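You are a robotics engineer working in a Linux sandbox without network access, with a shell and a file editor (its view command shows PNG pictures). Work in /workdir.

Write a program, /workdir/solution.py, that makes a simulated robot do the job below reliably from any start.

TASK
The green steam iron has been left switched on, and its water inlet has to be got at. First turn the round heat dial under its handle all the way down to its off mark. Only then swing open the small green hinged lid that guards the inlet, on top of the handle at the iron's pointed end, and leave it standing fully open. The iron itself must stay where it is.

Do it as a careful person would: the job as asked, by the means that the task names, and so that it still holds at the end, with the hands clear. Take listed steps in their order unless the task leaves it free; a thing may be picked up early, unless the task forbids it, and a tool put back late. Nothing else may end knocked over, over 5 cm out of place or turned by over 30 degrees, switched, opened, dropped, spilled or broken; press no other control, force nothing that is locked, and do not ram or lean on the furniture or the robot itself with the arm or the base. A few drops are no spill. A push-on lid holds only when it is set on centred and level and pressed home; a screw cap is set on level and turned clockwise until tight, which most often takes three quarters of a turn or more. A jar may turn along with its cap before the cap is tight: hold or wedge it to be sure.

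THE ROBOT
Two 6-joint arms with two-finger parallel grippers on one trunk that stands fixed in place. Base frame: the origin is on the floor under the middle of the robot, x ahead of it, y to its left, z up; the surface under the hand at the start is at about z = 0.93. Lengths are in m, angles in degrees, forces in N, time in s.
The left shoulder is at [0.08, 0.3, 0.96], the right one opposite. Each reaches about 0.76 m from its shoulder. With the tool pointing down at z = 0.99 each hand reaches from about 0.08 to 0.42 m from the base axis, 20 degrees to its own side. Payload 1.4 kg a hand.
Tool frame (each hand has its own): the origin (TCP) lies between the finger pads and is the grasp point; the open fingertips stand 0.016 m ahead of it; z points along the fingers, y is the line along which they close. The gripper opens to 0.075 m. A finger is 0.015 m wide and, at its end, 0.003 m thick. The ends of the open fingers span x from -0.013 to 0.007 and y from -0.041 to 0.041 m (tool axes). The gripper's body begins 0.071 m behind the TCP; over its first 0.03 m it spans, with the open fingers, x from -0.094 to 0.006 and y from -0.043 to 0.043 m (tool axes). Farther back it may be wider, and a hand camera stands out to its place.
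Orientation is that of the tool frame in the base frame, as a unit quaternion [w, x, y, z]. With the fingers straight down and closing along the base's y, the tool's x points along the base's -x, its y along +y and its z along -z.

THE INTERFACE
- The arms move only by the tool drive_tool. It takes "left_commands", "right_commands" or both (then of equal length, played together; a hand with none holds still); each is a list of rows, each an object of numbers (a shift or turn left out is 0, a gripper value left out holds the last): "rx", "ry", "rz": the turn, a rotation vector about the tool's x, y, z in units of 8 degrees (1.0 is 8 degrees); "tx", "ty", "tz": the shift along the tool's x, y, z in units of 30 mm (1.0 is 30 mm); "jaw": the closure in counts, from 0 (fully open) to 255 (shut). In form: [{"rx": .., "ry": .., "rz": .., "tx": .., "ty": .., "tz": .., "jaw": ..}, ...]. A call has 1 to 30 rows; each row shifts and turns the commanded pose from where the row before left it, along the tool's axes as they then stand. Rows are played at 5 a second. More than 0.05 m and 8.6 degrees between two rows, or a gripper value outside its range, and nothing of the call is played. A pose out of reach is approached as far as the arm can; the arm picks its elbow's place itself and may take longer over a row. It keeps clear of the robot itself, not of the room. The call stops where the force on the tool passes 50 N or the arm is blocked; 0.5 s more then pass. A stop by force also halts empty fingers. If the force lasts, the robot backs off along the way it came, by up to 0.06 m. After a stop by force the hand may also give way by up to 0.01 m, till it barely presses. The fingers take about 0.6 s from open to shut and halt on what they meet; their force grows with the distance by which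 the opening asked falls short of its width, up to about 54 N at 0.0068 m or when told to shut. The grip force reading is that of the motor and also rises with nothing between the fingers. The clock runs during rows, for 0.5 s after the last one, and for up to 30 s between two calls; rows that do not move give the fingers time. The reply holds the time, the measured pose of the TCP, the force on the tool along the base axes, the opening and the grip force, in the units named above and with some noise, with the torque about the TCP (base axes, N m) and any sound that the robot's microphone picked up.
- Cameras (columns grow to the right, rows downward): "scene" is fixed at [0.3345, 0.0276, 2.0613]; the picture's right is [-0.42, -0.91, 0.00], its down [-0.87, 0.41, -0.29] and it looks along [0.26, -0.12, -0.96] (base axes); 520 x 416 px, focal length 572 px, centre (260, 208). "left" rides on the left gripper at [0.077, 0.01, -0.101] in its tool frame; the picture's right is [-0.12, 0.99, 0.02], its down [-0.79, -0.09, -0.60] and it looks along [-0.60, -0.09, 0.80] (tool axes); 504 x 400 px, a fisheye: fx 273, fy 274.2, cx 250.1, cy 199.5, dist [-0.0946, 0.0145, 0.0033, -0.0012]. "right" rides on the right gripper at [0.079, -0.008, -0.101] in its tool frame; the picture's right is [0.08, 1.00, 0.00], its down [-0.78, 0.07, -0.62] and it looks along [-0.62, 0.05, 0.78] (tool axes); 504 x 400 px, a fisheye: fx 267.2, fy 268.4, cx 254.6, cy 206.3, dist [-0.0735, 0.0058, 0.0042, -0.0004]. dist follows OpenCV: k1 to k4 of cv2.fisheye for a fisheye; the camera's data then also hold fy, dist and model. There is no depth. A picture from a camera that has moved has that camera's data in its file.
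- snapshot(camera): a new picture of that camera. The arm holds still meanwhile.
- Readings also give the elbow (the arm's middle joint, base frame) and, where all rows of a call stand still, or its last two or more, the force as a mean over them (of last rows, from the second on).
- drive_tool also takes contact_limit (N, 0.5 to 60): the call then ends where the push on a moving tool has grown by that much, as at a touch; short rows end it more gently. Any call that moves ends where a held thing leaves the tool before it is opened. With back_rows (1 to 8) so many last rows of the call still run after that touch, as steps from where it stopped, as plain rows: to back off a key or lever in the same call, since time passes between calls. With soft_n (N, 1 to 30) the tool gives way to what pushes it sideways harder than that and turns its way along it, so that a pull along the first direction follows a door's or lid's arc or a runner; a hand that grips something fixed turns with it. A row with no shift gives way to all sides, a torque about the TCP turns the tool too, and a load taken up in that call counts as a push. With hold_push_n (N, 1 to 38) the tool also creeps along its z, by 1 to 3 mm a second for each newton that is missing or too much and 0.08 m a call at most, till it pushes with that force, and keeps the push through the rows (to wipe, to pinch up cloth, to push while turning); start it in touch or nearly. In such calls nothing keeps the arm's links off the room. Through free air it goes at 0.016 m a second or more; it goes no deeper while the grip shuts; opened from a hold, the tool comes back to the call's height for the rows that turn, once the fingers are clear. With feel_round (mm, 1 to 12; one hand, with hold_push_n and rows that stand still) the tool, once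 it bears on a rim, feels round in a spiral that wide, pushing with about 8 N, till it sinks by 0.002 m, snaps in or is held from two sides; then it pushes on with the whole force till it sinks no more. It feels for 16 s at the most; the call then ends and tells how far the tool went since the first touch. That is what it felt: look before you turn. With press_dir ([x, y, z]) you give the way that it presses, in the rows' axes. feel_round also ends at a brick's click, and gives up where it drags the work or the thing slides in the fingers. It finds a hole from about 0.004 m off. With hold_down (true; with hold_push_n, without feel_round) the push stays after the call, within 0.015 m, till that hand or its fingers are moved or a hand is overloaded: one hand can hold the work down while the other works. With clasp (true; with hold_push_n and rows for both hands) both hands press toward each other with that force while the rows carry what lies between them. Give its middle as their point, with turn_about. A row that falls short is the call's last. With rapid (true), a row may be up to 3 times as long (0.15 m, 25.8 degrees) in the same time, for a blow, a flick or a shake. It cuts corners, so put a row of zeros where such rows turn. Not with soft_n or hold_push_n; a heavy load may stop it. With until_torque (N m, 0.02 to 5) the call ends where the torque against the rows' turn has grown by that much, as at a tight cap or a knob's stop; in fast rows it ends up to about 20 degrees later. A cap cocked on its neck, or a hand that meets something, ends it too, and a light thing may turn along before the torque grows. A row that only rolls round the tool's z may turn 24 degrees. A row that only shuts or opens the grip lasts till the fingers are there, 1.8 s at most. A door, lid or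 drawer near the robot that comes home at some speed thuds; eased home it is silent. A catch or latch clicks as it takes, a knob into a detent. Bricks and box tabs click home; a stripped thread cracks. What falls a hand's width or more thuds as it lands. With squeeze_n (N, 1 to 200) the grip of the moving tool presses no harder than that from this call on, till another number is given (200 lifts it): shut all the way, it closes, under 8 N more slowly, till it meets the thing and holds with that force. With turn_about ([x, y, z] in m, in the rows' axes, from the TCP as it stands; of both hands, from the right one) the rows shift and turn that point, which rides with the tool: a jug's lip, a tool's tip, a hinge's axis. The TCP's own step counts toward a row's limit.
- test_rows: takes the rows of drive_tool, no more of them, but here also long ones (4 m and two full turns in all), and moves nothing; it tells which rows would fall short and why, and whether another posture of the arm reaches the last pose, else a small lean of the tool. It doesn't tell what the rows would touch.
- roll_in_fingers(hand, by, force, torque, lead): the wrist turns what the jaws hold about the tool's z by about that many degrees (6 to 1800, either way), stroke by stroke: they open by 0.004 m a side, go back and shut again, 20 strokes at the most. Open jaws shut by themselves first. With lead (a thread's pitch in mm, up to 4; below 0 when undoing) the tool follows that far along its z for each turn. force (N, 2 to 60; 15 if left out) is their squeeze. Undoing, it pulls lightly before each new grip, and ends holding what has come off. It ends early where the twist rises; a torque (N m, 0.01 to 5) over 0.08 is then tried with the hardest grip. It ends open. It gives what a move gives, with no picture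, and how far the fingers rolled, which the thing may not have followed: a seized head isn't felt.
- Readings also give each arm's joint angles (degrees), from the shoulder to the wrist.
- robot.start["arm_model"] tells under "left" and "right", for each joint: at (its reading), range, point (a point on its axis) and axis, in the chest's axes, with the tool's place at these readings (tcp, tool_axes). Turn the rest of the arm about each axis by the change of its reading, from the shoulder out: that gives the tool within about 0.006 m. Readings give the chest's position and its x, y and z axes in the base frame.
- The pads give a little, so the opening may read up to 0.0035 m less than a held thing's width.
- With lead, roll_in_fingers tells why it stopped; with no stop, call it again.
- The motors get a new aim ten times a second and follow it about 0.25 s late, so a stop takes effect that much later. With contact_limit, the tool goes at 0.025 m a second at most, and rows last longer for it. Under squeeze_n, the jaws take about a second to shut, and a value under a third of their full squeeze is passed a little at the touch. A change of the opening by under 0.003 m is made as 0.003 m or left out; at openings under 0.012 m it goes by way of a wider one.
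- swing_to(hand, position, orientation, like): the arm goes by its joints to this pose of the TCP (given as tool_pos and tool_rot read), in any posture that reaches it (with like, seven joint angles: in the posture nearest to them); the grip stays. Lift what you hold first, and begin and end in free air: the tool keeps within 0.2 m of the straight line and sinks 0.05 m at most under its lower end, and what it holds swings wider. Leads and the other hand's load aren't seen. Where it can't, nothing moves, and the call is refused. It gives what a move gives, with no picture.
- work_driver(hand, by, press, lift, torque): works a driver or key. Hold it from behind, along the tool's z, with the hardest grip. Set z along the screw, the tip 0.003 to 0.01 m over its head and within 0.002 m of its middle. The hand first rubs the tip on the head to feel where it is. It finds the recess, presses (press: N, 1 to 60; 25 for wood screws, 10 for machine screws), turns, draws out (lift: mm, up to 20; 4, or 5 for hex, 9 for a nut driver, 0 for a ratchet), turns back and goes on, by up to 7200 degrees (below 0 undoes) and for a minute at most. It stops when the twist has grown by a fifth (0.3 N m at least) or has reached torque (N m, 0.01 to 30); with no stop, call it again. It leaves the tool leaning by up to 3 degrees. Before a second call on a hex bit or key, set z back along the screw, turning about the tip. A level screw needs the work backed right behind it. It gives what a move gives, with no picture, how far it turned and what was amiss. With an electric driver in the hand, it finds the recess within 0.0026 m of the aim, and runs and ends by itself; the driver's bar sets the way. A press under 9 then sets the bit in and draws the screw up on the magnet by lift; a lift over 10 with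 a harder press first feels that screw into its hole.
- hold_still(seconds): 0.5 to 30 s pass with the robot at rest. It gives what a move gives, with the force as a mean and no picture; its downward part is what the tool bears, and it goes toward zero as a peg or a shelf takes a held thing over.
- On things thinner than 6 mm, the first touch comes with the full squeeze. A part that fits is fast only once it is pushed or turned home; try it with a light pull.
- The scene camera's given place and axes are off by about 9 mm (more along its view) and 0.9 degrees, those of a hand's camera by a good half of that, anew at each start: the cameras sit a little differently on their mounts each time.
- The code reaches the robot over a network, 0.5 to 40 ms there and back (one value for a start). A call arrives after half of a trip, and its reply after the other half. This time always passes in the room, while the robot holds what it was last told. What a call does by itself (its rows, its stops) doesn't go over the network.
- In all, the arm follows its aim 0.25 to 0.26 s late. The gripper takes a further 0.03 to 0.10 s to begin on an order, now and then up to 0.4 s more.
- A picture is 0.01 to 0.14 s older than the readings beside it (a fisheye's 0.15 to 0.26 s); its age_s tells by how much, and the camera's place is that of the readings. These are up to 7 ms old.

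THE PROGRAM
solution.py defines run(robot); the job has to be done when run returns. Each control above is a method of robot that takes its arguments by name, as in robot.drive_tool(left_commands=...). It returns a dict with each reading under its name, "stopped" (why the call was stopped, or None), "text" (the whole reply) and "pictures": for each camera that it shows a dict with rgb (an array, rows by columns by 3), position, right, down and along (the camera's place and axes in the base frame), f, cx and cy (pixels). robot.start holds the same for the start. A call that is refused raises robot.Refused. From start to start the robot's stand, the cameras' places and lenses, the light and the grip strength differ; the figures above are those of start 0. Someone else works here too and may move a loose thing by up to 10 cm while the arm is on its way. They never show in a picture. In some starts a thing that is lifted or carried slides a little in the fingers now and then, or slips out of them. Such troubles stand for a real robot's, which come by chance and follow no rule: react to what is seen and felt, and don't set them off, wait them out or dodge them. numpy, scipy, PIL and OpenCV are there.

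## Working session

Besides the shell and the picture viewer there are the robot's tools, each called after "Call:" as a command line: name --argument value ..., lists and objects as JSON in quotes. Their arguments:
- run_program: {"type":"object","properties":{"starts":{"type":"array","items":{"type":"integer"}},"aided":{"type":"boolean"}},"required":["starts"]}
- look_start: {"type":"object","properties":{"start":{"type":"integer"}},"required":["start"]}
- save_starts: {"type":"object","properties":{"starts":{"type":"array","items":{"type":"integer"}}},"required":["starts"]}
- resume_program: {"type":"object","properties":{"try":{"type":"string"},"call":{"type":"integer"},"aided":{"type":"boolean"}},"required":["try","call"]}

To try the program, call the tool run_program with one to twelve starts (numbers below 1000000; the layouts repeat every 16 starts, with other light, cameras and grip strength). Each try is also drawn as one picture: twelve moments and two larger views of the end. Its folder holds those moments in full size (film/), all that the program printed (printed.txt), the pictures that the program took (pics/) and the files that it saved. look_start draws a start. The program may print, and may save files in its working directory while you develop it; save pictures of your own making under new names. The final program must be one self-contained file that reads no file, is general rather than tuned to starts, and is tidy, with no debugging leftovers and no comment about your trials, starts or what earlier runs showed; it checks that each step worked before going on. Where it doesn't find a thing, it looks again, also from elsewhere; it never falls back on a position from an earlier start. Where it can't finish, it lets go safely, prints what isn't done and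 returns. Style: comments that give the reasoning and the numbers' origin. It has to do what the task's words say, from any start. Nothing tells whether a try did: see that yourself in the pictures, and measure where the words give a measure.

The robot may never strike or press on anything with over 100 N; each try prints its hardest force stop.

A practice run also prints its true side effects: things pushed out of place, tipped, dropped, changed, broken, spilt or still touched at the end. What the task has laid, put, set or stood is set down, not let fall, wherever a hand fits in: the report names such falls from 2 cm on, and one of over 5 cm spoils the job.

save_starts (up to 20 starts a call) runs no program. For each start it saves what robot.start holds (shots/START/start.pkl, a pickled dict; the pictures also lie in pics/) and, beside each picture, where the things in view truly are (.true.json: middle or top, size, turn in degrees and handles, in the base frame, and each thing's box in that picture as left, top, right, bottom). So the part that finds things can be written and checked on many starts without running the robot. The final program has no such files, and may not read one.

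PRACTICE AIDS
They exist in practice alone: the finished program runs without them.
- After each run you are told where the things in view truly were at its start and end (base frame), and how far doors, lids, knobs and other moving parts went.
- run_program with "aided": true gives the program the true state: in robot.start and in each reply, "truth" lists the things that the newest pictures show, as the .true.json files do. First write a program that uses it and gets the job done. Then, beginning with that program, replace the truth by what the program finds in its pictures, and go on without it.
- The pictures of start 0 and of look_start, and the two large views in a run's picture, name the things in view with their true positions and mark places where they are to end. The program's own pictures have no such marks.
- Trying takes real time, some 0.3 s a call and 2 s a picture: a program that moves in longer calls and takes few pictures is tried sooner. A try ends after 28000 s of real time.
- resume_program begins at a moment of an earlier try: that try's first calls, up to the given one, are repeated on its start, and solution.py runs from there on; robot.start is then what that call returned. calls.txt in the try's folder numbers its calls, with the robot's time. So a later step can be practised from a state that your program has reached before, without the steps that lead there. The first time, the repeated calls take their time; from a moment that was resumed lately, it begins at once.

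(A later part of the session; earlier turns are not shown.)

```bash
cd /workdir && ls && ls src dev && wc -l src/*.py && cat src/c_arm.py
```

```text
crop.py
dev
m0.png
m1.png
mont.py
pics
runs
shots
solution.py
src
start0
dev:
_restore.py
b.sh
chk.py
crops.py
e1.py
e2.py
fitfinger.py
fits.py
fitshape.py
fric.py
hook.py
lag.py
lib0.py
load.py
mkresume.py
reach.py
reach2.py
rib1.py
sfm1.py
sfm2.py
sfm3.py
sfm_m.pkl
sfm_p.pkl
sfm_r.pkl
shape.pkl
shape0.py
sheet.py
stiff.py
t_paths.py
t_read.py
t_scene.py
vis0.py
warp.py
x1.py
x2.py
x3.py
x4.py
x_common.py

src:
a_vision.py
b_models.py
c_arm.py
d_job.py
  273 src/a_vision.py
  167 src/b_models.py
  307 src/c_arm.py
  288 src/d_job.py
 1035 total
# ---------------------------------------------------------------------------
# An arm
# ---------------------------------------------------------------------------

JOINTS = [0, 1, 3, 4, 5, 6]     # the readings list seven joints; the third is a dummy
# Friction leaves each joint this far short of its command, whichever way it last moved
# (medians of command against reading over many free moves).
JOINT_LAG = np.array([0.15, 0.62, 0.5, 0.53, 0.22, 0.32]) * DEG
# The joints are springs (N m/rad; commanding a press by these makes the force read true), so
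# soft that a newton at the fingertips takes a centimetre of command.
STIFFNESS = np.array([80, 80, 80, 10, 10, 10])
# The camera shows give that the motors don't read: a share of the springs' strain, and some
# play in the two joints that gravity doesn't load.
BENDING, PLAY = 0.06, np.array([0.13, 0, 0, 0, 0.1, 0]) * DEG
NO_PUSH = np.zeros(3)
LEAST_ELBOW = 20 * DEG          # the arm is straight at about 12 degrees
TIP = np.array([0, 0, 13]) * MM     # the middle of the shut fingers' rounded end
OUTSTRETCHED = np.array([30, 95, -20, 90, 0]) * DEG     # all joints but the first
OPEN, SHUT = 0, 255


class Arm:
    """Moves one arm so that its joints come to read the angles asked for."""

    def __init__(self, robot, side):
        self.robot, self.side, self.reply = robot, side, robot.start
        model = robot.start["arm_model"][side]
        chest = pose_from_axes(robot.start["chest position"], robot.start["chest axes"])
        self.rest = np.radians(model["at"])[JOINTS]
        self.low, self.high = (np.radians(model["range"])[JOINTS] + [DEG, -DEG]).T
        self.low[2] = LEAST_ELBOW
        self.pivots = apply(chest, np.array(model["point"])[JOINTS])
        self.axes = unit(np.array(model["axis"])[JOINTS] @ chest[:3, :3].T)
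        self.rest_tool = chest @ pose_from_axes(model["tcp"], model["tool_axes"])
        self.sag = np.zeros(6)      # how far the joints hang off their commands on the whole
        self.take_over()

    def reading(self, name):
        return np.array(self.reply[f"{self.side}_{name}"])

    def read_tool(self):
        return pose(self.reading("tool_pos"), Rotation.from_quat(np.roll(self.reading("tool_rot"), -1)).as_rotvec())

    def read_joints(self):
        """Worked out from the tool's pose, which is given ten times finer than the angles are."""
        return self.solve(self.read_tool(), np.radians(self.reading("joint angles"))[JOINTS], limits=False)[0]

    def joints(self):
        return self.read_joints() - self.give()

    def learn_sag(self):
        """To be called after a move in free air."""
        self.sag += 0.35 * np.clip(self.goal - self.joints(), -JOINT_LAG, JOINT_LAG)

    def take_over(self):
        """Carry on from wherever the arm stands."""
        self.command, self.goal = self.read_tool(), self.read_joints()
        self.lead, self.push = np.zeros(6), NO_PUSH

    def chain(self, joints):
        """The tool's pose, and a point and the direction of each joint's axis."""
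        moved, pivots, axes = np.eye(4), [], []
        for pivot, axis, angle in zip(self.pivots, self.axes, joints - self.rest):
            pivots.append(apply(moved, pivot))
            axes.append(moved[:3, :3] @ axis)
            turn = pose(turn=axis * angle)
            turn[:3, 3] = pivot - turn[:3, :3] @ pivot
            moved = moved @ turn
        return moved @ self.rest_tool, np.array(pivots), np.array(axes)

    def tool(self, joints):
        return self.chain(joints)[0]

    def solve(self, target, joints, limits=True):
        """The joint angles near the given ones for a tool pose, and what is left over (m)."""
        for _ in range(40):
            tool, pivots, axes = self.chain(joints)
            # A turn counts as the way that it moves the wrist, 0.2 m behind the tool.
            miss = (difference(tool, target).reshape(2, 3) @ tool[:3, :3].T * [[1], [0.2]]).ravel()
            if np.linalg.norm(miss) < 2e-5:
                break
            rates = np.vstack([np.cross(axes, tool[:3, 3] - pivots).T, 0.2 * axes.T])
            step = np.linalg.solve(rates.T @ rates + 1e-4 * np.eye(6), rates.T @ miss)
            joints = joints + step * min(1, 0.3 / abs(step).max())
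            if limits:
                joints = joints.clip(self.low, self.high)
        return joints, np.linalg.norm(miss)

    def play(self, commands, jaw=None):
        """Send joint commands, one to a row. Returns whether all of them ran."""
        for first in range(0, len(commands), 30):
            rows = []
            for joints in commands[first:first + 30]:
                target = self.tool(joints)
                step = difference(self.command, target) / np.repeat([30 * MM, 8 * DEG], 3)
                rows.append(dict(zip(("tx", "ty", "tz", "rx", "ry", "rz"), map(float, step))))
                self.command = target
            if jaw is not None:
                rows[0]["jaw"] = jaw
            self.reply = self.robot.drive_tool(**{f"{self.side}_commands": rows})
            if self.reply["stopped"]:
                self.take_over()
                return False
        return True

    def strain(self):
        """How far the commands must lead the joints for the fingertips to give their push."""
        tool, pivots, axes = self.chain(self.goal)
        return np.cross(axes, apply(tool, TIP) - pivots) @ self.push / STIFFNESS

    def give(self):
        return BENDING * self.strain() + PLAY * np.clip((self.lead + self.strain()) / JOINT_LAG, -1, 1)

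    def aim(self):
        """The command that holds the joints at their goal."""
        return self.goal + self.sag + self.lead + self.strain() + self.give()

    def follow(self, path, push=NO_PUSH):
        """Go through joint angles, one set to a row, while the fingertips' push (N, base axes)
        changes evenly to the one given. Each command also leads by the joint's lag."""
        rows = max(len(path), int(np.linalg.norm(push - self.push) / 1.2) + 1)
        path = interp1d(np.linspace(0, 1, len(path) + 1), [self.goal, *path], axis=0)(np.linspace(0, 1, rows + 1))
        commands = []
        for joints, self.push in zip(path[1:], np.linspace(self.push, push, rows + 1)[1:]):
            # The lead swaps sides over the first 0.15 degrees of a joint's way back.
            share = np.minimum(abs(joints - self.goal) / (0.15 * DEG), 1)
            self.lead += share * (np.sign(joints - self.goal) * JOINT_LAG - self.lead)
            self.goal = joints
            commands.append(self.aim())
        return self.play(commands + 2 * commands[-1:])      # time to come to rest

    def set_jaw(self, jaw):
        self.play([self.aim()] * 5, jaw)


# ---------------------------------------------------------------------------
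# Hand and eye
# ---------------------------------------------------------------------------

# The readings are off mainly by a fixed angle at each joint, most at the wrist; with those
# known they give the camera's pose to about 0.7 mm and 0.15 degrees. An error of the first
# joint only shifts where the iron seems to be, so it needn't be known.
JOINT_DOUBT = np.array([0.02, 0.6, 0.8, 2, 2, 3]) * DEG
POSE_NOISE = np.repeat([0.7 * MM, 0.15 * DEG], 3)
USUAL_SIZE, SIZE_DOUBT = 0.95, 0.07
GOOD_FIT = 0.55


class Hand:
    """An arm with its camera, which places the fingertips in the iron's frame.

    Each look gives the iron's pose relative to the camera. From several looks follow the iron's
    size and the errors of the joints' readings, and then the iron's place for this arm."""

    def __init__(self, arm):
        self.arm = arm
        self.offsets = np.zeros(6)      # true joint angles less their readings
        self.size = USUAL_SIZE
        self.iron = None                # the iron's pose in the base frame
        self.mount = None               # the camera's pose in the tool frame
        self.shape = iron_shape()
        self.view = self.placed = None  # the last picture, and the model's pose in it
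        self.raised = None              # joint angles with the hand lifted near the trunk

    # -- moving

    def at(self, place, heading, pitch, roll):
        """The fingertips' pose for a place (model mm) and a direction in the iron's frame."""
        return self.iron @ pointing(np.array(place) * MM * self.size, heading, pitch, roll)

    def tips(self, joints):
        return self.arm.tool(joints + self.offsets) @ pose(TIP)

    def where(self):
        """The fingertips' place on the model (mm), by the readings."""
        return (inverse(self.iron) @ self.tips(self.arm.joints()))[:3, 3] / (MM * self.size)

    def joints_for(self, tips, near):
        joints, _ = self.arm.solve(tips @ pose(-TIP), near + self.offsets)
        joints = (joints - self.offsets).clip(self.arm.low, self.arm.high)
        return joints, np.linalg.norm(difference(self.tips(joints), tips)[:3])

    def reaching(self, tips):
        """Like joints_for, but found from a typical outstretched posture."""
        x, y, _ = tips[:3, 3] - self.arm.pivots[0]
        return self.joints_for(tips, np.r_[np.arctan2(y, x) * self.arm.axes[0, 2], OUTSTRETCHED])

    def outwards(self):
        """The heading from the shoulder to the iron, in the iron's frame (degrees)."""
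        x, y, _ = -apply(inverse(self.iron), self.arm.pivots[0])
        return np.arctan2(y, x) / DEG

    def move(self, targets, stride=20 * MM, push=NO_PUSH):
        """Take the fingertips through poses in straight lines, `stride` to a row at most."""
        path = [self.arm.goal]
        for target in targets:
            start = self.tips(path[-1])
            way = difference(start, target)
            rows = int(max(np.linalg.norm(way[:3]) / stride, np.linalg.norm(way[3:]) / (5.5 * DEG))) + 1
            for share in np.arange(1, rows + 1) / rows:
                joints, miss = self.joints_for(start @ pose(share * way[:3], share * way[3:]), path[-1])
                if miss > 8 * MM:
                    raise Unfinished("the iron is out of reach")
                path.append(joints)
        if not self.arm.follow(path[1:], self.iron[:3, :3] @ push):
            raise Unfinished("the arm met something on its way")

    def swing(self, stations):
        """Go through sets of joint angles, with all joints turning together."""
        path = [self.arm.goal]
        for joints in stations:
            tools = [self.arm.tool(each) for each in np.linspace(path[-1], joints, 21)]
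            steps = np.array([difference(a, b) for a, b in zip(tools, tools[1:])]).reshape(-1, 2, 3)
            rows = int(20 * (np.linalg.norm(steps, axis=2) / [26 * MM, 5 * DEG]).max()) + 1
            path.extend(np.linspace(path[-1], joints, rows + 1)[1:])
        if not self.arm.follow(path[1:]):
            raise Unfinished("the arm met something on its way")

    # -- seeing

    def picture(self):
        return View(self.arm.robot.snapshot(camera=self.arm.side)["pictures"][self.arm.side])

    def find_fingers(self):
        """Correct the camera's given place on the gripper from how the fingers appear, open and
        shut: their known gap gives the distance. They are left shut, as a single finger."""
        sightings = []
        for jaw in (OPEN, SHUT):
            self.arm.set_jaw(jaw)
            sightings.append((self.picture(), finger_shape(self.arm.reading("gripper_width"))))
        given = inverse(sightings[-1][0].frame) @ self.arm.read_tool()
        # The given place is off by up to a centimetre, the given axes only by half a degree.
        _, slid = search(*sightings[0], [given @ pose((-0.6 * d, 0, 0.8 * d)) for d in np.arange(-8, 9, 4) * MM], 30)[0]
        tool = pose(slid[:3, 3] - given[:3, 3]) @ given
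        for view, _ in sightings:
            hide_gripper(view, tool)
        share, tool, _ = fit(sightings, tool, (5 * MM, 0.1 * DEG))
        if share < GOOD_FIT:
            return False
        self.mount = inverse(tool)
        return True

    def sight(self, guesses, reach):
        """Take a picture and find the iron near one of the guessed (pose, size).
        Returns the joints' readings, the model's pose in the camera and its covariance."""
        view, joints = self.picture(), self.arm.joints()
        self.arm.learn_sag()
        hide_gripper(view, inverse(self.mount), self.arm.reading("gripper_width"))
        to_camera = inverse(self.arm.tool(joints + self.offsets) @ self.mount)
        guesses = [resized(to_camera @ iron, 1 / size) for iron, size in guesses]
        starts = guesses[:1] + [placed for _, placed in search(view, self.shape, guesses, reach)[:4]]
        fits = [fit([(view, self.shape)], placed, (20 * MM, 3 * DEG)) for placed in starts]
        _, placed, _ = max(fits, key=lambda result: result[0])
        share, placed, covariance = fit([(view, self.shape)], placed, (20 * MM, 3 * DEG), (4, 3, 2.5, 2.5))
        note("sight", share=share, view=view, placed=placed, hand=self)
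        if share < GOOD_FIT:
            return None
        self.view, self.placed = view, placed
        return joints, placed, covariance

    def misfit(self, sighting, offsets, iron, size):
        """How far a sighting is from what these values predict, in standard deviations."""
        joints, placed, covariance = sighting
        expected = resized(inverse(self.arm.tool(joints + offsets) @ self.mount) @ iron, 1 / size)
        # The arm's noise turns the camera about itself, which both turns and shifts the iron.
        lever = np.eye(6)
        lever[:3, 3:] = np.cross(np.eye(3), inverse(placed)[:3, 3])
        # Neighbouring outline points err alike: about four count as one.
        spread = 4 * covariance + (lever * POSE_NOISE ** 2) @ lever.T
        return np.linalg.solve(np.linalg.cholesky(spread), difference(placed, expected))

    def calibrate(self, sightings):
        """Find the joint errors, the iron's pose and its size that explain all sightings.
        Returns the worst one's misfit, which is large if the iron was moved between them."""
        level = levelled(self.iron)

        def unpack(values):
            return values[:6], level @ pose(values[6:9], values[9:12]), USUAL_SIZE + values[12]

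        def misfits(values):
            return np.array([self.misfit(each, *unpack(values)) for each in sightings])

        doubt = np.r_[JOINT_DOUBT, 0.2, 0.2, 0.2, 0.4 * DEG, 0.4 * DEG, 1, SIZE_DOUBT]
        first = np.r_[self.offsets, np.zeros(6), self.size - USUAL_SIZE]
        best = least_squares(lambda values: np.r_[misfits(values).ravel(), values / doubt], first, method="lm").x
        self.offsets, self.iron, self.size = unpack(best)
        note("calibrate", hand=self, misfit=np.linalg.norm(misfits(best), axis=1))
        return np.linalg.norm(misfits(best), axis=1).max()

    def look(self):
        """Place the iron anew from one picture. Returns how far it seems to have moved (m),
        or None if it isn't near where it was."""
        sighting = self.sight([(self.iron, self.size)], 24)
        if sighting is None:
            return None
        doubt = np.r_[6 * MM, 6 * MM, 3 * MM, 0.15 * DEG, 0.15 * DEG, 3 * DEG]

        def misfit(step):
            return np.r_[self.misfit(sighting, self.offsets, self.iron @ pose(step[:3], step[3:]), self.size),
                         step / doubt]

        step = least_squares(misfit, np.zeros(6), method="lm").x
        self.iron = self.iron @ pose(step[:3], step[3:])
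        note("look", hand=self, step=step)
        return np.linalg.norm(step[:3])
```

```bash
cd /workdir && cat src/d_job.py && cat dev/hook.py && cat dev/t_paths.py
```

```text
# ---------------------------------------------------------------------------
# Getting to the iron
# ---------------------------------------------------------------------------

# Places are mm in the iron's frame, where the robot is on the side of negative y. A posture is
# the heading, pitch and roll of the fingers there. At a roll of 90 they lie flat, their straight
# edge and the camera towards the iron's heel.
FLAT = 90
TRAVEL_HEIGHT = 0.2     # m over the dial; the tallest thing on the table, a jug, reaches 0.09
LOOKOUTS = [(0, -190, 170), (-70, -170, 150), (50, -220, 200)]
MOVED = 12 * MM         # looks at an iron that stands still agree to about 5 mm


def raise_hand(hand):
    """Lift the hand straight up off its starting place, which may be below the table's edge."""
    arm, tips = hand.arm, hand.tips(hand.arm.goal)[:3, 3]
    heading = arm.goal[0] * arm.axes[0, 2] / DEG
    pitch, path = 90, [arm.goal]
    for z in np.linspace(tips[2], max(hand.iron[2, 3] + TRAVEL_HEIGHT, tips[2] + 0.06), 7)[1:]:
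        # The wrist cannot point straight down from high up, so the fingers tip outwards.
        for pitch in range(pitch - 5, -30, -5):
            joints, miss = hand.joints_for(pointing((*tips[:2], z), heading, pitch, 0), path[-1])
            if miss < 3 * MM:
                break
        path.append(joints)
    hand.swing(path[1:])
    hand.raised = path[-1]


def lookout(hand, number=0):
    return hand.at(LOOKOUTS[number], hand.outwards(), 42, 0)


def survey(hand, guesses, posture):
    """Find the iron with the hand's camera, and measure it from places that differ in distance,
    bearing and roll, which is what parts its size from the errors of the joints."""
    for number in range(len(LOOKOUTS)):
        hand.swing([hand.reaching(lookout(hand, number))[0]])
        sighting = (hand.mount is not None or hand.find_fingers()) and hand.sight(guesses, 70)
        if sighting:
            break
    else:
        raise Unfinished("the hand's camera doesn't find the iron")
    sightings, out = [sighting], hand.outwards()
    hand.calibrate(sightings)
    side = np.sign(out - 90)
    for place, turned in (((-60 * side, -130, 130), (out + 8 * side, 35, 0)),
                          ((40 * side, -140, 120), (out - 8 * side, 32, FLAT / 2)), (DIAL_VIEWS[0], posture)):
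        hand.move([hand.at(place, *turned)])
        sighting = hand.sight([(hand.iron @ pose((0, y * MM, 0)), hand.size) for y in (0, -15, 15)], 40)
        if not sighting or hand.calibrate(sightings + [sighting]) > 8:
            raise Unfinished("the iron isn't where it was seen before")
        sightings.append(sighting)


def go_and_look(hand, place, posture, stride=20 * MM):
    hand.move([hand.at(place, *posture)], stride)
    shift = hand.look()
    if shift is None or shift > MOVED:
        raise Unfinished("the iron isn't where it was seen before")


def read(hand, scores, angles, sure, places, posture):
    """Read the dial's or the lid's angle from one place after another, until a picture is clear."""
    for place in places:
        go_and_look(hand, place, posture)
        score = scores(hand.view, hand.placed, angles)
        note("read", angle=angles[score.argmax()], score=score.max(), truth=tr(hand)[:2])
        if score.max() > sure:
            return angles[score.argmax()]
    raise Unfinished("no picture shows clearly how it stands")


def stroke(hand, posture, path, ways, press, rise, most):
    """Push the fingertips along a path (a point to each mm) until they stand at a stop near its end.

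    The arm is too soft to do that by position alone, so a push along `ways` is added. It grows by
    up to `rise` N a step, to `most` N, while the fingertips lag, and halves when they run ahead, as
    out of a detent. `press` is a steady force besides. Returns whether the stop was felt."""
    def progress():
        distances = np.linalg.norm(path - hand.where(), axis=1)
        return distances.argmin(), distances.min()

    (here, _), force, stalls = progress(), 0, 0
    for _ in range(45):
        before, goal = here, min(here + 4, len(path) - 1)
        hand.move([hand.at(path[goal], *posture)], 2 * MM, press + force * ways[goal])
        here, astray = progress()
        note("step", hand=hand, force=force, here=here, n=len(path), astray=astray)
        if astray > 10 or here == len(path) - 1:
            return False    # slipped off
        stalls = stalls + 1 if here <= before and (here > len(path) - 16 or force == most) else 0
        if stalls == 2:
            return force < most
        lag = goal - here
        force = force / 2 if lag < -3 else np.clip(force + rise * lag / 4, 0, most)
    return False


# ---------------------------------------------------------------------------
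# The two steps
# ---------------------------------------------------------------------------

DIAL_VIEWS = [(35, -70, 60), (45, -110, 90), (25, -60, 35), (60, -80, 45)]
# Steeper than 25 degrees the fingers would meet the handle, flatter than 18 their wedge would lie
# on the rim; beyond these headings the gripper or the camera would meet the handle's posts.
DIAL_POSTURES = [(heading, pitch, FLAT) for pitch in (23, 21, 19) for heading in (95, 101, 86, 78, 70)]
DIAL_SPAN = [(-24, 12, 7), (5, -26, 7)]


def dial_setting(hand, posture):
    # Both ribs together score about 0.28, one alone at most 0.15.
    return read(hand, dial_scores, np.arange(-12, DIAL_RANGE + 12, 1.5), 0.22, DIAL_VIEWS, posture)


def push_rib(hand, posture, setting):
    """The dial is too flat, and too close under the handle, to be gripped and turned. So the shut
    fingers are set on its face behind a rib, and push that clockwise, round the heel's side."""
    radius, behind, height = 26, 17, DIAL_TOP + 3    # the tips' middle trails the rib by 17 degrees
    rib = max(angle for angle in RIBS_AT_OFF + min(setting, DIAL_RANGE) if angle <= 300)
    angles = np.arange(rib + behind + 23, RIBS_AT_OFF[1] + behind - 20, -1 / radius / DEG) * DEG
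    path = np.c_[radius * np.cos(angles), radius * np.sin(angles), np.full(len(angles), height)]
    ways = np.c_[np.sin(angles - behind * DEG), -np.cos(angles - behind * DEG), 0 * angles]
    # Pressing down keeps the tips from riding over the rib, and the iron from sliding.
    press = np.array([0, 0, -10])
    try:
        # Come in from the pointed end's side: the cord may hang over the handle further back.
        hand.move([hand.at((35, -55, 25), *posture), hand.at((24, -30, 19), *posture)], 10 * MM)
        go_and_look(hand, path[0] + (0, 0, 10), posture, 6 * MM)
        hand.move([hand.at(path[0] - (0, 0, 2), *posture)], 3 * MM)
        hand.move([hand.at(path[0], *posture)], 3 * MM, press)
        return stroke(hand, posture, path, ways, press, 0.8, 9)
    finally:
        # Let off where the tips stand and lift them, so that they don't drag the dial back.
        x, y, _ = hand.where()
        hand.move([hand.at((x, y, height), *posture)], 3 * MM)
        hand.move([hand.at((x, y - 2, 17), *posture)], 3 * MM)
        hand.move([hand.at((x + 15, -45, 20), *posture), hand.at((25, -65, 30), *posture)], 8 * MM)


def turn_dial_off(hand, posture):
    setting = dial_setting(hand, posture)
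    for _ in range(5):
        felt_stop = push_rib(hand, posture, setting)
        setting = dial_setting(hand, posture)
        # The pictures are good to about 3 degrees.
        if setting <= (5 if felt_stop else 1.5):
            return
    raise Unfinished(f"it still stands {setting:.0f} degrees from off")


LID_VIEWS = [(120, -65, 55), (120, -95, 75), (115, -50, 40), (110, -70, 95)]
# Nearly level, so that the wedge fits under the lid, and from the heel's side, which keeps the
# gripper away from whatever stands beyond the iron's point.
LID_POSTURES = [(heading, pitch, FLAT) for pitch in (15, 9) for heading in (70, 78, 62, 86, 95)]
LID_SPAN = [(146, 0, 25), (115, 2, 75)]


def lid_opening(hand, posture):
    # The right opening scores about 0.7, the others below 0.45.
    opening = read(hand, lid_scores, np.arange(-4, LID_RANGE + 10, 1.5), 0.5, LID_VIEWS, posture)
    hand.shape = iron_shape(opening)
    return opening


def push_lid(hand, posture, opening):
    """Slide the fingers' straight edge up the iron's nose, under the lid's lip, and swing it up."""
    # The edge is 6 mm from the tips' middle. Seen from the hinge it stands at the lid's opening
    # less 48 degrees; it moves in from the lip as the gap widens.
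    centre, below = HINGE + (6, -3, 0), 48
    angles = np.arange(max(opening - below - 20, -28), LID_RANGE - below + 18, 1 / 31 / DEG)
    radius, angles = np.interp(angles, (-28, 0), (39, 31)), angles * DEG
    path = centre + np.c_[radius * np.cos(angles), 0 * angles, radius * np.sin(angles)]
    ways = np.c_[-np.sin(angles + 12 * DEG), 0 * angles, np.cos(angles + 12 * DEG)]
    try:
        hand.move([hand.at((146, -45, 36), *posture)], 12 * MM)
        go_and_look(hand, (147, -4, 33), posture, 8 * MM)
        # Rather too low than too high: the nose guides the edge up into the gap.
        aim = np.array([142, -4, 26.0])
        for _ in range(3):
            hand.move([hand.at(aim, *posture)], 3 * MM)
            note("step", hand=hand)
            if hand.where()[2] < 30:
                break
            aim[2] -= 4
        hand.move([hand.at(aim - (6, 0, -1), *posture), hand.at(path[0], *posture)], 3 * MM)
        return stroke(hand, posture, path, ways, NO_PUSH, 0.5, 5)
    finally:
        # Leave along the hinge's axis, which can neither shut nor strain the lid.
        x, y, z = hand.where()
        hand.move([hand.at((x + 2, y, z), *posture)], 3 * MM)
        hand.move([hand.at((x + 6, -55, z), *posture)], 8 * MM)


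def open_lid(hand, posture):
    opening = lid_opening(hand, posture)
    for _ in range(4):
        felt_stop = push_lid(hand, posture, opening)
        opening = lid_opening(hand, posture)
        if opening >= LID_RANGE - (5 if felt_stop else 1.5):
            return
    raise Unfinished(f"it stands only {opening:.0f} degrees open")


# ---------------------------------------------------------------------------
# The job
# ---------------------------------------------------------------------------

def posture_for(hand, postures, span):
    """The first of the postures in which the hand gets to these places, with some reach to spare."""
    for posture in postures:
        reached = [hand.reaching(hand.at(place, *posture)) for place in span]
        if all(miss < 0.5 * MM and joints[2] > LEAST_ELBOW + 12 * DEG for joints, miss in reached):
            return posture
    return None


class Job:
    def __init__(self, robot):
        self.robot = robot
        self.hands = [Hand(Arm(robot, side)) for side in ("right", "left")]
        self.busy = None        # the hand that is out at the iron
        self.guesses = []       # poses and sizes of the iron that agree with the scene picture

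    def find_iron(self):
        scene = View(self.robot.snapshot(camera="scene")["pictures"]["scene"])
        share, placed = spot_iron(scene)
        note("scene", share=share)
        if placed is None:
            raise Unfinished("the scene camera doesn't show the iron")
        # The tilts stand for the hand's own error, which isn't known yet.
        self.guesses = [(scene.frame @ resized(placed, size) @ pose(turn=(0, tilt * DEG, 0)), size)
                        for size in USUAL_SIZE + np.array([0, -0.1, -0.05, 0.05, 0.1]) for tilt in (0, -4, 4)]
        for hand in self.hands:
            hand.iron, hand.size = self.guesses[0]
        lid = apply(self.guesses[0][0], HINGE * MM)
        self.hands.sort(key=lambda hand: np.linalg.norm(hand.arm.pivots[0] - lid))

    def withdraw(self):
        """Take the busy hand up and back to the trunk."""
        hand, self.busy = self.busy, None
        if hand is not None and hand.raised is not None:
            hand.swing([hand.reaching(lookout(hand))[0], hand.raised])

    def hand_for(self, postures, span):
        """Bring out a hand that reaches. Only its own survey tells that for sure."""
        if self.busy is not None and posture_for(self.busy, postures, span):
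            return self.busy
        self.withdraw()
        self.find_iron()
        for hand in self.hands:
            if np.linalg.norm(hand.iron[:3, 3] - hand.arm.pivots[0]) < 0.85:
                self.busy = hand
                if hand.raised is None:
                    raise_hand(hand)
                survey(hand, self.guesses, (np.clip(hand.outwards(), 80, 100), 23, FLAT))
                if posture_for(hand, postures, span):
                    return hand
                self.withdraw()
        raise Unfinished("neither arm reaches it")

    def carry_out(self, step, postures, span):
        """Do a step; after a mishap, draw back and start from a new search for the iron."""
        for tries_left in (2, 1, 0):
            try:
                hand = self.hand_for(postures, span)
                note("posture", side=hand.arm.side, posture=posture_for(hand, postures, span))
                return step(hand, posture_for(hand, postures, span))
            except Unfinished as trouble:
                note("TROUBLE", why=str(trouble))
                if not tries_left:
                    raise
                self.withdraw()


def run(robot):
    job, undone = Job(robot), "The dial isn't off, so the lid was left alone"
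    try:
        job.carry_out(turn_dial_off, DIAL_POSTURES, DIAL_SPAN)
        undone = "The dial is off, but the lid isn't fully open"
        job.carry_out(open_lid, LID_POSTURES, LID_SPAN)
        print("The dial is off and the lid stands fully open.")
    except (Unfinished, robot.Refused) as trouble:
        print(f"{undone}: {trouble}.")
    try:
        job.withdraw()
    except (Unfinished, robot.Refused) as trouble:
        print(f"The hand isn't drawn right back: {trouble}.")

import pickle as _pk, traceback as _tb
np.set_printoptions(suppress=True,precision=1,linewidth=200)
_N=[0]; _STATE={}
def _draw(view,placed,hand,name):
    rgb=(cv2.cvtColor(view.lab,cv2.COLOR_Lab2BGR).clip(0,1)**0.8*255).astype(np.uint8)
    im=cv2.resize(rgb,None,fx=2,fy=2,interpolation=cv2.INTER_CUBIC)
    o=hand.shape.outline(view,placed)
    if len(o):
        off,w=view.nearest_edges(o,3)
        for p,f,ww in zip(o.pixel,off,w): cv2.circle(im,tuple(int(round(v)) for v in p*2+.5),1,(255,0,0) if ww<.3 else (0,255,0) if abs(f)<1 else (0,0,255),-1)
    cv2.imwrite(name,im)
def tr(hand):
    T={t['name']:t for t in hand.arm.reply.get('truth') or []}
    return [T[n]['now'] for n in ('iron heat dial','iron filler lid') if n in T]+[T[n]['pivot'] for n in ('iron heat dial',) if n in T]
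def note(kind,**k):
    h=k.get('hand')
    if kind=='sight':
        _N[0]+=1; _draw(k['view'],k['placed'],h,'fit%02d.jpg'%_N[0])
        tip=apply(inverse(resized(k['placed'],h.size))@inverse(h.mount),TIP)/MM/h.size
        print('  [s%d c%d %.2f]'%(_N[0],_STATE['robot'].n,k['share']),tip,end=' ')
        _STATE['robot'].log.append(('sight',_N[0],dict(placed=k['placed'],size=h.size,mount=h.mount,iron=h.iron,offsets=h.offsets,side=h.arm.side,goal=h.arm.goal,lead=h.arm.lead.copy(),command=h.arm.command,share=k['share'],push=h.arm.push,joints=h.arm.read_joints(),truth=h.arm.reply.get('truth'))))
    elif kind=='calibrate': print('  calib size %.3f'%h.size,'off',h.offsets/DEG,'iron',h.iron[:3,3]/MM,'hd %.1f'%(heading_of(h.iron)/DEG),'tilt',h.iron[2,:2]/DEG,'misfit',k['misfit'])
    elif kind=='step': print('   ',*(['f %.1f %d/%d off %.0f'%(k['force'],k['here'],k['n'],k['astray'])] if 'force' in k else []),h.where(),'F',h.arm.reading('wrist_force')@h.iron[:3,:3],*tr(h))
    elif kind=='look': print('step',k['step'][:3]/MM,'%.1f'%(k['step'][5]/DEG))
    else: print(' ',kind,{a:(np.round(b,3).tolist() if isinstance(b,(float,np.ndarray,np.floating)) else b) for a,b in k.items() if a!='hand'})
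class _Rec:
    def __init__(s,r): s.r=r; s.start=r.start; s.Refused=r.Refused; s.log=[]; s.n=0; s.truth=None
    def __getattr__(s,name):
        def f(**k):
            out=getattr(s.r,name)(**k); s.n+=1; s.log.append((name,k,out))
            if out.get('stopped'): print('  STOPPED',s.n,out['stopped'])
            for l in out['text'].split('\n'):
                if name=='drive_tool' and not l.startswith(('left_','right_','t:','chest','left joints','right joints')): print('  TEXT',s.n,l)
            if out.get('truth') and out.get('pictures'):
                T={t['name']:t for t in out['truth']}; s.truth=T
                pass
            return out
        return f
_run=run
def run(robot):
    r=_Rec(robot); _STATE['robot']=r
    try: _run(r)
    except Exception: print(_tb.format_exc())
    finally: _pk.dump(dict(start=r.start,log=r.log),open('log.pkl','wb'))
# offline check of lift and swing paths
exec(open('dev/load.py').read())
class R: pass
for s in range(16):
  for side in ('right','left'):
    r=R(); r.start=pickle.load(open('shots/%d/start.pkl'%s,'rb')); T=truths(s); I,sc=true_iron(T)
    h=Hand(Arm(r,side)); h.iron=I; h.size=sc; P=[]
    if np.linalg.norm(I[:3,3]-h.arm.pivots[0])>.85: continue
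    def follow(path,push=0): P.extend(path); h.arm.goal=path[-1]; return True
    h.arm.follow=follow; t0=h.tips(h.arm.goal)[:3,3]
    raise_hand(h); A=np.array([h.tips(q)[:3,3] for q in P]); n=len(P)
    q,m=h.reaching(lookout(h)); h.swing([q]); B=np.array([h.tips(q)[:3,3] for q in P[n:]]); C=np.array([apply(h.arm.tool(q),(.09,0,-.105)) for q in P[n:]])
    print(s,side[0],t0,'drift %.0f'%(np.linalg.norm(A[:,:2]-t0[:2],axis=1).max()/MM),'raised',np.round(h.raised/DEG),'miss %.0f'%(m/MM),'min z tip %.0f cam %.0f'%((B[:,2].min()-I[2,3])/MM,(C[:,2].min()-I[2,3])/MM),posture_for(h,DIAL_POSTURES,DIAL_SPAN),posture_for(h,LID_POSTURES,LID_SPAN))
```

```bash
cd /workdir && cat src/a_vision.py
```

```text
import cv2
import numpy as np
from scipy.interpolate import PchipInterpolator, interp1d
from scipy.optimize import least_squares
from scipy.spatial.transform import Rotation

MM = 0.001
DEG = np.pi / 180


class Unfinished(Exception):
    """A step cannot be completed; the message says why."""


# ---------------------------------------------------------------------------
# Poses are 4 x 4 matrices.
# ---------------------------------------------------------------------------

def pose(shift=(0, 0, 0), turn=(0, 0, 0)):
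    out = np.eye(4)
    out[:3, :3] = cv2.Rodrigues(np.array(turn, float))[0]
    out[:3, 3] = shift
    return out


def pose_from_axes(origin, axes):
    out = pose(origin)
    u, _, vt = np.linalg.svd(np.array(axes, float).T)   # the given axes are rounded
    out[:3, :3] = u @ vt
    return out


def inverse(frame):
    return np.linalg.inv(frame)


def apply(frame, points):
    return np.asarray(points, float) @ frame[:3, :3].T + frame[:3, 3]


def difference(a, b):
    """The shift and the turn, in a's axes, that take pose a to pose b."""
    step = inverse(a) @ b
    return np.r_[step[:3, 3], Rotation.from_matrix(step[:3, :3]).as_rotvec()]


def unit(vectors):
    return vectors / (np.linalg.norm(vectors, axis=-1, keepdims=True) + 1e-15)


def pointing(place, heading, pitch, roll):
    """A tool pose from its compass heading, its dip below level and its roll (degrees).
    At no roll the fingers close sideways and the camera hangs below them."""
    return (pose(place, (0, 0, heading * DEG)) @ pose(turn=(0, (90 + pitch) * DEG, 0))
            @ pose(turn=(0, 0, roll * DEG)))


# ---------------------------------------------------------------------------
# Pictures
# ---------------------------------------------------------------------------

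class View:
    """A picture with its lens, and the means to find edges in it."""

    def __init__(self, picture):
        self.frame = pose_from_axes(picture["position"],
                                    [picture[k] for k in ("right", "down", "along")])
        self.focal = np.array([picture["f"], picture.get("fy", picture["f"])])
        self.centre = np.array([picture["cx"], picture["cy"]])
        fisheye = picture.get("model") == "fisheye"
        self.bend = np.r_[picture["dist"][::-1], 1] if fisheye else None
        self.lab = cv2.cvtColor(np.float32(picture["rgb"]) / 255, cv2.COLOR_RGB2Lab)
        # Green against red counts double: it parts the iron from wood and from beige.
        self.colour = cv2.GaussianBlur(self.lab * np.float32([1, 2, 1]), (0, 0), 0.7)
        self.usable = np.zeros(self.lab.shape[:2], np.uint8)
        self.usable[4:-4, 4:-4] = 1
        if fisheye:     # its corners are black from about one focal length outwards
            rows, columns = np.indices(self.usable.shape)
            self.usable[np.hypot(columns - self.centre[0], rows - self.centre[1])
                        > 0.95 * self.focal[0]] = 0
        self._edge_maps = None

    def pixels(self, points):
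        """Where points given in the camera's frame appear."""
        if self.bend is None:
            return points[..., :2] / points[..., 2:] * self.focal + self.centre
        radius = np.hypot(points[..., 0], points[..., 1]) + 1e-12
        angle = np.arctan2(radius, points[..., 2])
        stretch = angle * np.polyval(self.bend, np.minimum(angle, 1.3) ** 2) / radius
        return points[..., :2] * stretch[..., None] * self.focal + self.centre

    def ray(self, pixel):
        """The direction, in the camera's frame, that a pixel looks in."""
        flat = (np.asarray(pixel, float) - self.centre) / self.focal
        if self.bend is None:
            return unit(np.r_[flat, 1])
        angle = radius = np.linalg.norm(flat)
        for _ in range(10):
            angle = radius / np.polyval(self.bend, min(angle, 1.3) ** 2)
        return np.r_[unit(flat) * np.sin(angle), np.cos(angle)]

    def sample(self, image, pixels):
        pixels = np.float32(pixels)
        grid = pixels if pixels.ndim == 3 else pixels[None]
        values = cv2.remap(image, grid[..., 0], grid[..., 1], cv2.INTER_LINEAR,
                           borderMode=cv2.BORDER_REPLICATE)
        return values if pixels.ndim == 3 else values[0]

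    def edge_maps(self):
        """For eight directions: how much more edge runs that way than across it (half size)."""
        if self._edge_maps is None:
            dx, dy = (cv2.Sobel(self.colour, -1, *order, scale=0.25) for order in ((1, 0), (0, 1)))
            maps = []
            for angle in np.arange(8) * np.pi / 8:
                step = np.linalg.norm(dx * np.cos(angle) + dy * np.sin(angle), axis=2)
                across = np.linalg.norm(dy * np.cos(angle) - dx * np.sin(angle), axis=2)
                edge = np.float32(np.maximum(step - 1.5 * across, 0) / (step + 8))
                maps.append(cv2.GaussianBlur(cv2.dilate(edge, np.ones((3, 3))), (0, 0), 1)[::2, ::2])
            self._edge_maps = np.array(maps)
        return self._edge_maps

    def nearest_edges(self, outline, reach):
        """For each outline point: how far out along its normal an edge lies, and its weight."""
        steps = np.arange(-reach - 1, reach + 1.01, 0.5)
        line = outline.pixel[:, None] + steps[None, :, None] * outline.normal[:, None]
        along = outline.normal[:, None, ::-1] * [1.2, -1.2]
        colour = sum(self.sample(self.colour, line + k * along) for k in (-1, 0, 1)) / 3
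        change, steps = colour[:, 4:] - colour[:, :-4], steps[2:-2]
        size = np.linalg.norm(change, axis=2)
        # Leaving a dark part, the picture should get lighter or redder.
        trust = np.where(outline.sense[:, None] * (change[..., 0] + change[..., 1]) < 0, 0.35, 1)
        peak = np.zeros(size.shape, bool)
        peak[:, 1:-1] = (size[:, 1:-1] >= size[:, :-2]) & (size[:, 1:-1] > size[:, 2:])
        merit = peak * trust * size / (size + 8) * np.exp(-(steps / reach) ** 2)
        i, k = np.arange(len(size)), merit.argmax(1).clip(1, len(steps) - 2)
        before, top, after = size[i, k - 1], size[i, k], size[i, k + 1]
        offset = steps[k] + 0.25 * np.clip((before - after) / (before - 2 * top + after - 1e-9), -1, 1)
        # Grain makes steps of about 2 Lab units; from 10 on an edge is certain.
        return offset, peak[i, k] * trust[i, k] * np.clip((top - 2) / 8, 0, 1)


# ---------------------------------------------------------------------------
# Shapes, and matching their outlines to pictures
# ---------------------------------------------------------------------------

DARK, BEIGE, AMBER = range(3)


class Outline:
    """Visible outline points: on the shape, in the picture, their outward normals there,
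    the part they belong to and whether it gets lighter (1) or darker (-1) outwards."""

    def __init__(self, *columns):
        self.columns = columns
        self.point, self.pixel, self.normal, self.part, self.sense = columns

    def __getitem__(self, chosen):
        return Outline(*(column[chosen] for column in self.columns))

    def __len__(self):
        return len(self.point)


class Shape:
    """A solid made of parts, each a tone and a stack of rings of points (mm)."""

    def __init__(self, parts):
        corners, faces, edges, part = [], [], [], []
        for number, (_, rings) in enumerate(parts):
            caps = np.repeat(rings[[0, -1]].mean(1, keepdims=True), rings.shape[1], 1)
            grid = np.concatenate([caps[:1], rings, caps[1:]]) * MM
            here = np.arange(grid[..., 0].size).reshape(grid.shape[:2]) + len(corners)
            beside = np.roll(here, -1, 1)
            face = here[:-1] - len(corners) + len(faces)
            corners.extend(grid.reshape(-1, 3))
            faces.extend(np.stack([here[:-1], beside[:-1], beside[1:], here[1:]], -1).reshape(-1, 4))
            # An edge is its two corners and the two faces that meet in it.
            edges.extend(np.stack([beside[:-1], beside[1:], face, np.roll(face, -1, 1)], -1).reshape(-1, 4))
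            edges.extend(np.stack([here[1:-1], beside[1:-1], face[:-1], face[1:]], -1).reshape(-1, 4))
            part.extend([number] * face.size)
        self.corners, self.faces, self.edges, self.part = map(np.array, (corners, faces, edges, part))
        self.tone = np.array([tone for tone, _ in parts])[self.part]
        quad = self.corners[self.faces]
        self.middle = quad.mean(1)
        area = np.cross(quad[:, 2] - quad[:, 0], quad[:, 3] - quad[:, 1])
        outwards = np.sign(np.bincount(self.part, (area * self.middle).sum(1)))
        self.normal = unit(area) * outwards[self.part, None]

    def outline(self, view, placed):
        """The outline that view would show, with the shape at `placed` in the camera's frame."""
        eye = inverse(placed)[:3, 3]
        depth = np.linalg.norm(self.middle - eye, axis=1)
        away = ((self.middle - eye) * self.normal).sum(1) / depth
        # Paint the face numbers far to near, at double size, to learn what hides what.
        height, width = view.usable.shape
        painted = np.full((2 * height, 2 * width), -1, np.int32)
        quads = np.int32(np.round(view.pixels(apply(placed, self.corners)) * 16))[self.faces]
        front = np.flatnonzero(away < 0)
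        for face in front[np.argsort(-depth[front])]:
            cv2.fillConvexPoly(painted, quads[face], int(face), shift=3)

        a, b, left, right = self.edges[(away[self.edges[:, 2]] < 0) != (away[self.edges[:, 3]] < 0)].T
        point = (self.corners[a] + self.corners[b]) / 2
        out = unit(self.normal[left] * abs(away[right, None]) + self.normal[right] * abs(away[left, None]))
        pixel = view.pixels(apply(placed, point))
        normal = unit(view.pixels(apply(placed, point + 1e-4 * out)) - pixel)

        def face_at(distance):
            column, row = np.int32(np.round(2 * (pixel + distance * normal))).T
            return painted[row.clip(0, 2 * height - 1), column.clip(0, 2 * width - 1)]

        inner, outer = face_at(-0.8), face_at(1.2)
        stands_out = ((depth[outer] > np.linalg.norm(point - eye, axis=1) - 2 * MM)
                      & (self.tone[outer] != self.tone[left]))
        column, row = np.int32(pixel).T
        seen = ((inner >= 0) & (self.part[inner] == self.part[left]) & ((outer < 0) | stands_out)
                & (view.usable[row.clip(0, height - 1), column.clip(0, width - 1)] > 0)
                & (abs(normal).sum(1) > 0.5))
        sense = np.where(outer < 0, self.tone[left] == DARK, np.sign(self.tone[outer] - self.tone[left]))
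        found = Outline(point, pixel, normal, self.part[left], sense)[seen]
        cells = np.c_[found.pixel // 3, np.round(found.normal)]     # one point in 3 px is enough
        return found[np.unique(cells, axis=0, return_index=True)[1]]


def search(view, shape, guesses, reach):
    """Slide each guess's outline up to `reach` px about the picture.
    Returns (score, pose) of each guess's best place, the best first."""
    half = int(reach) // 2
    maps = np.pad(view.edge_maps(), ((0, 0), (half, half + 1), (half, half + 1)))
    results = []
    for placed in guesses:
        outline = shape.outline(view, placed)
        if len(outline) < 30:
            continue
        ways = np.int32(np.round(np.arctan2(outline.normal[:, 1], outline.normal[:, 0]) * 8 / np.pi)) % 8
        score = sum(maps[way, row:row + 2 * half + 1, column:column + 2 * half + 1]
                    for way, (column, row) in zip(ways, np.int32(np.round(outline.pixel / 2))))
        row, column = np.unravel_index(score.argmax(), score.shape)
        middle = outline.pixel.mean(0)
        swing = np.cross(view.ray(middle), view.ray(middle + 2 * np.array([column - half, row - half])))
        results.append((score.max() / (len(outline) + 20), pose(turn=swing) @ placed))
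    return sorted(results, key=lambda result: -result[0])


def pixel_rates(view, outline, placed, motions):
    """How fast the outline points move along their normals for each given motion of them."""
    return np.stack([((view.pixels(apply(placed, outline.point + 1e-6 * motion)) - outline.pixel)
                      * outline.normal).sum(1) / 1e-6 for motion in motions], 1)


def fit(sightings, placed, doubt, reaches=(8, 6, 4, 3, 3, 2.5, 2.5)):
    """Pull a pose onto the edges of (view, shape) pairs that share it.
    `doubt` (m, rad) is how far off the pose may be, `reaches` the px searched in each round.
    Returns the share of the outline that lies on edges, the pose and its covariance."""
    first, stiffness = placed, np.diag(np.repeat(doubt, 3) ** -2.0)
    for reach in reaches:
        firmness, pull, hits = stiffness.copy(), stiffness @ difference(placed, first), []
        for view, shape in sightings:
            outline = shape.outline(view, placed)
            if len(outline) < 30:
                return 0.0, first, inverse(stiffness)
            offset, weight = view.nearest_edges(outline, reach)
            rates = pixel_rates(view, outline, placed,
                                [*np.eye(3), *(np.cross(axis, outline.point) for axis in np.eye(3))])
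            hits.extend(weight * (abs(offset) < 1.2))
            weight = weight / (1 + (3 * offset / reach) ** 2) ** 2
            firmness += rates.T @ (rates * weight[:, None])
            pull += rates.T @ (weight * offset)
        step = np.linalg.solve(firmness, pull)
        placed = placed @ pose(step[:3], step[3:])
    return float(np.mean(hits)), placed, inverse(firmness)
```

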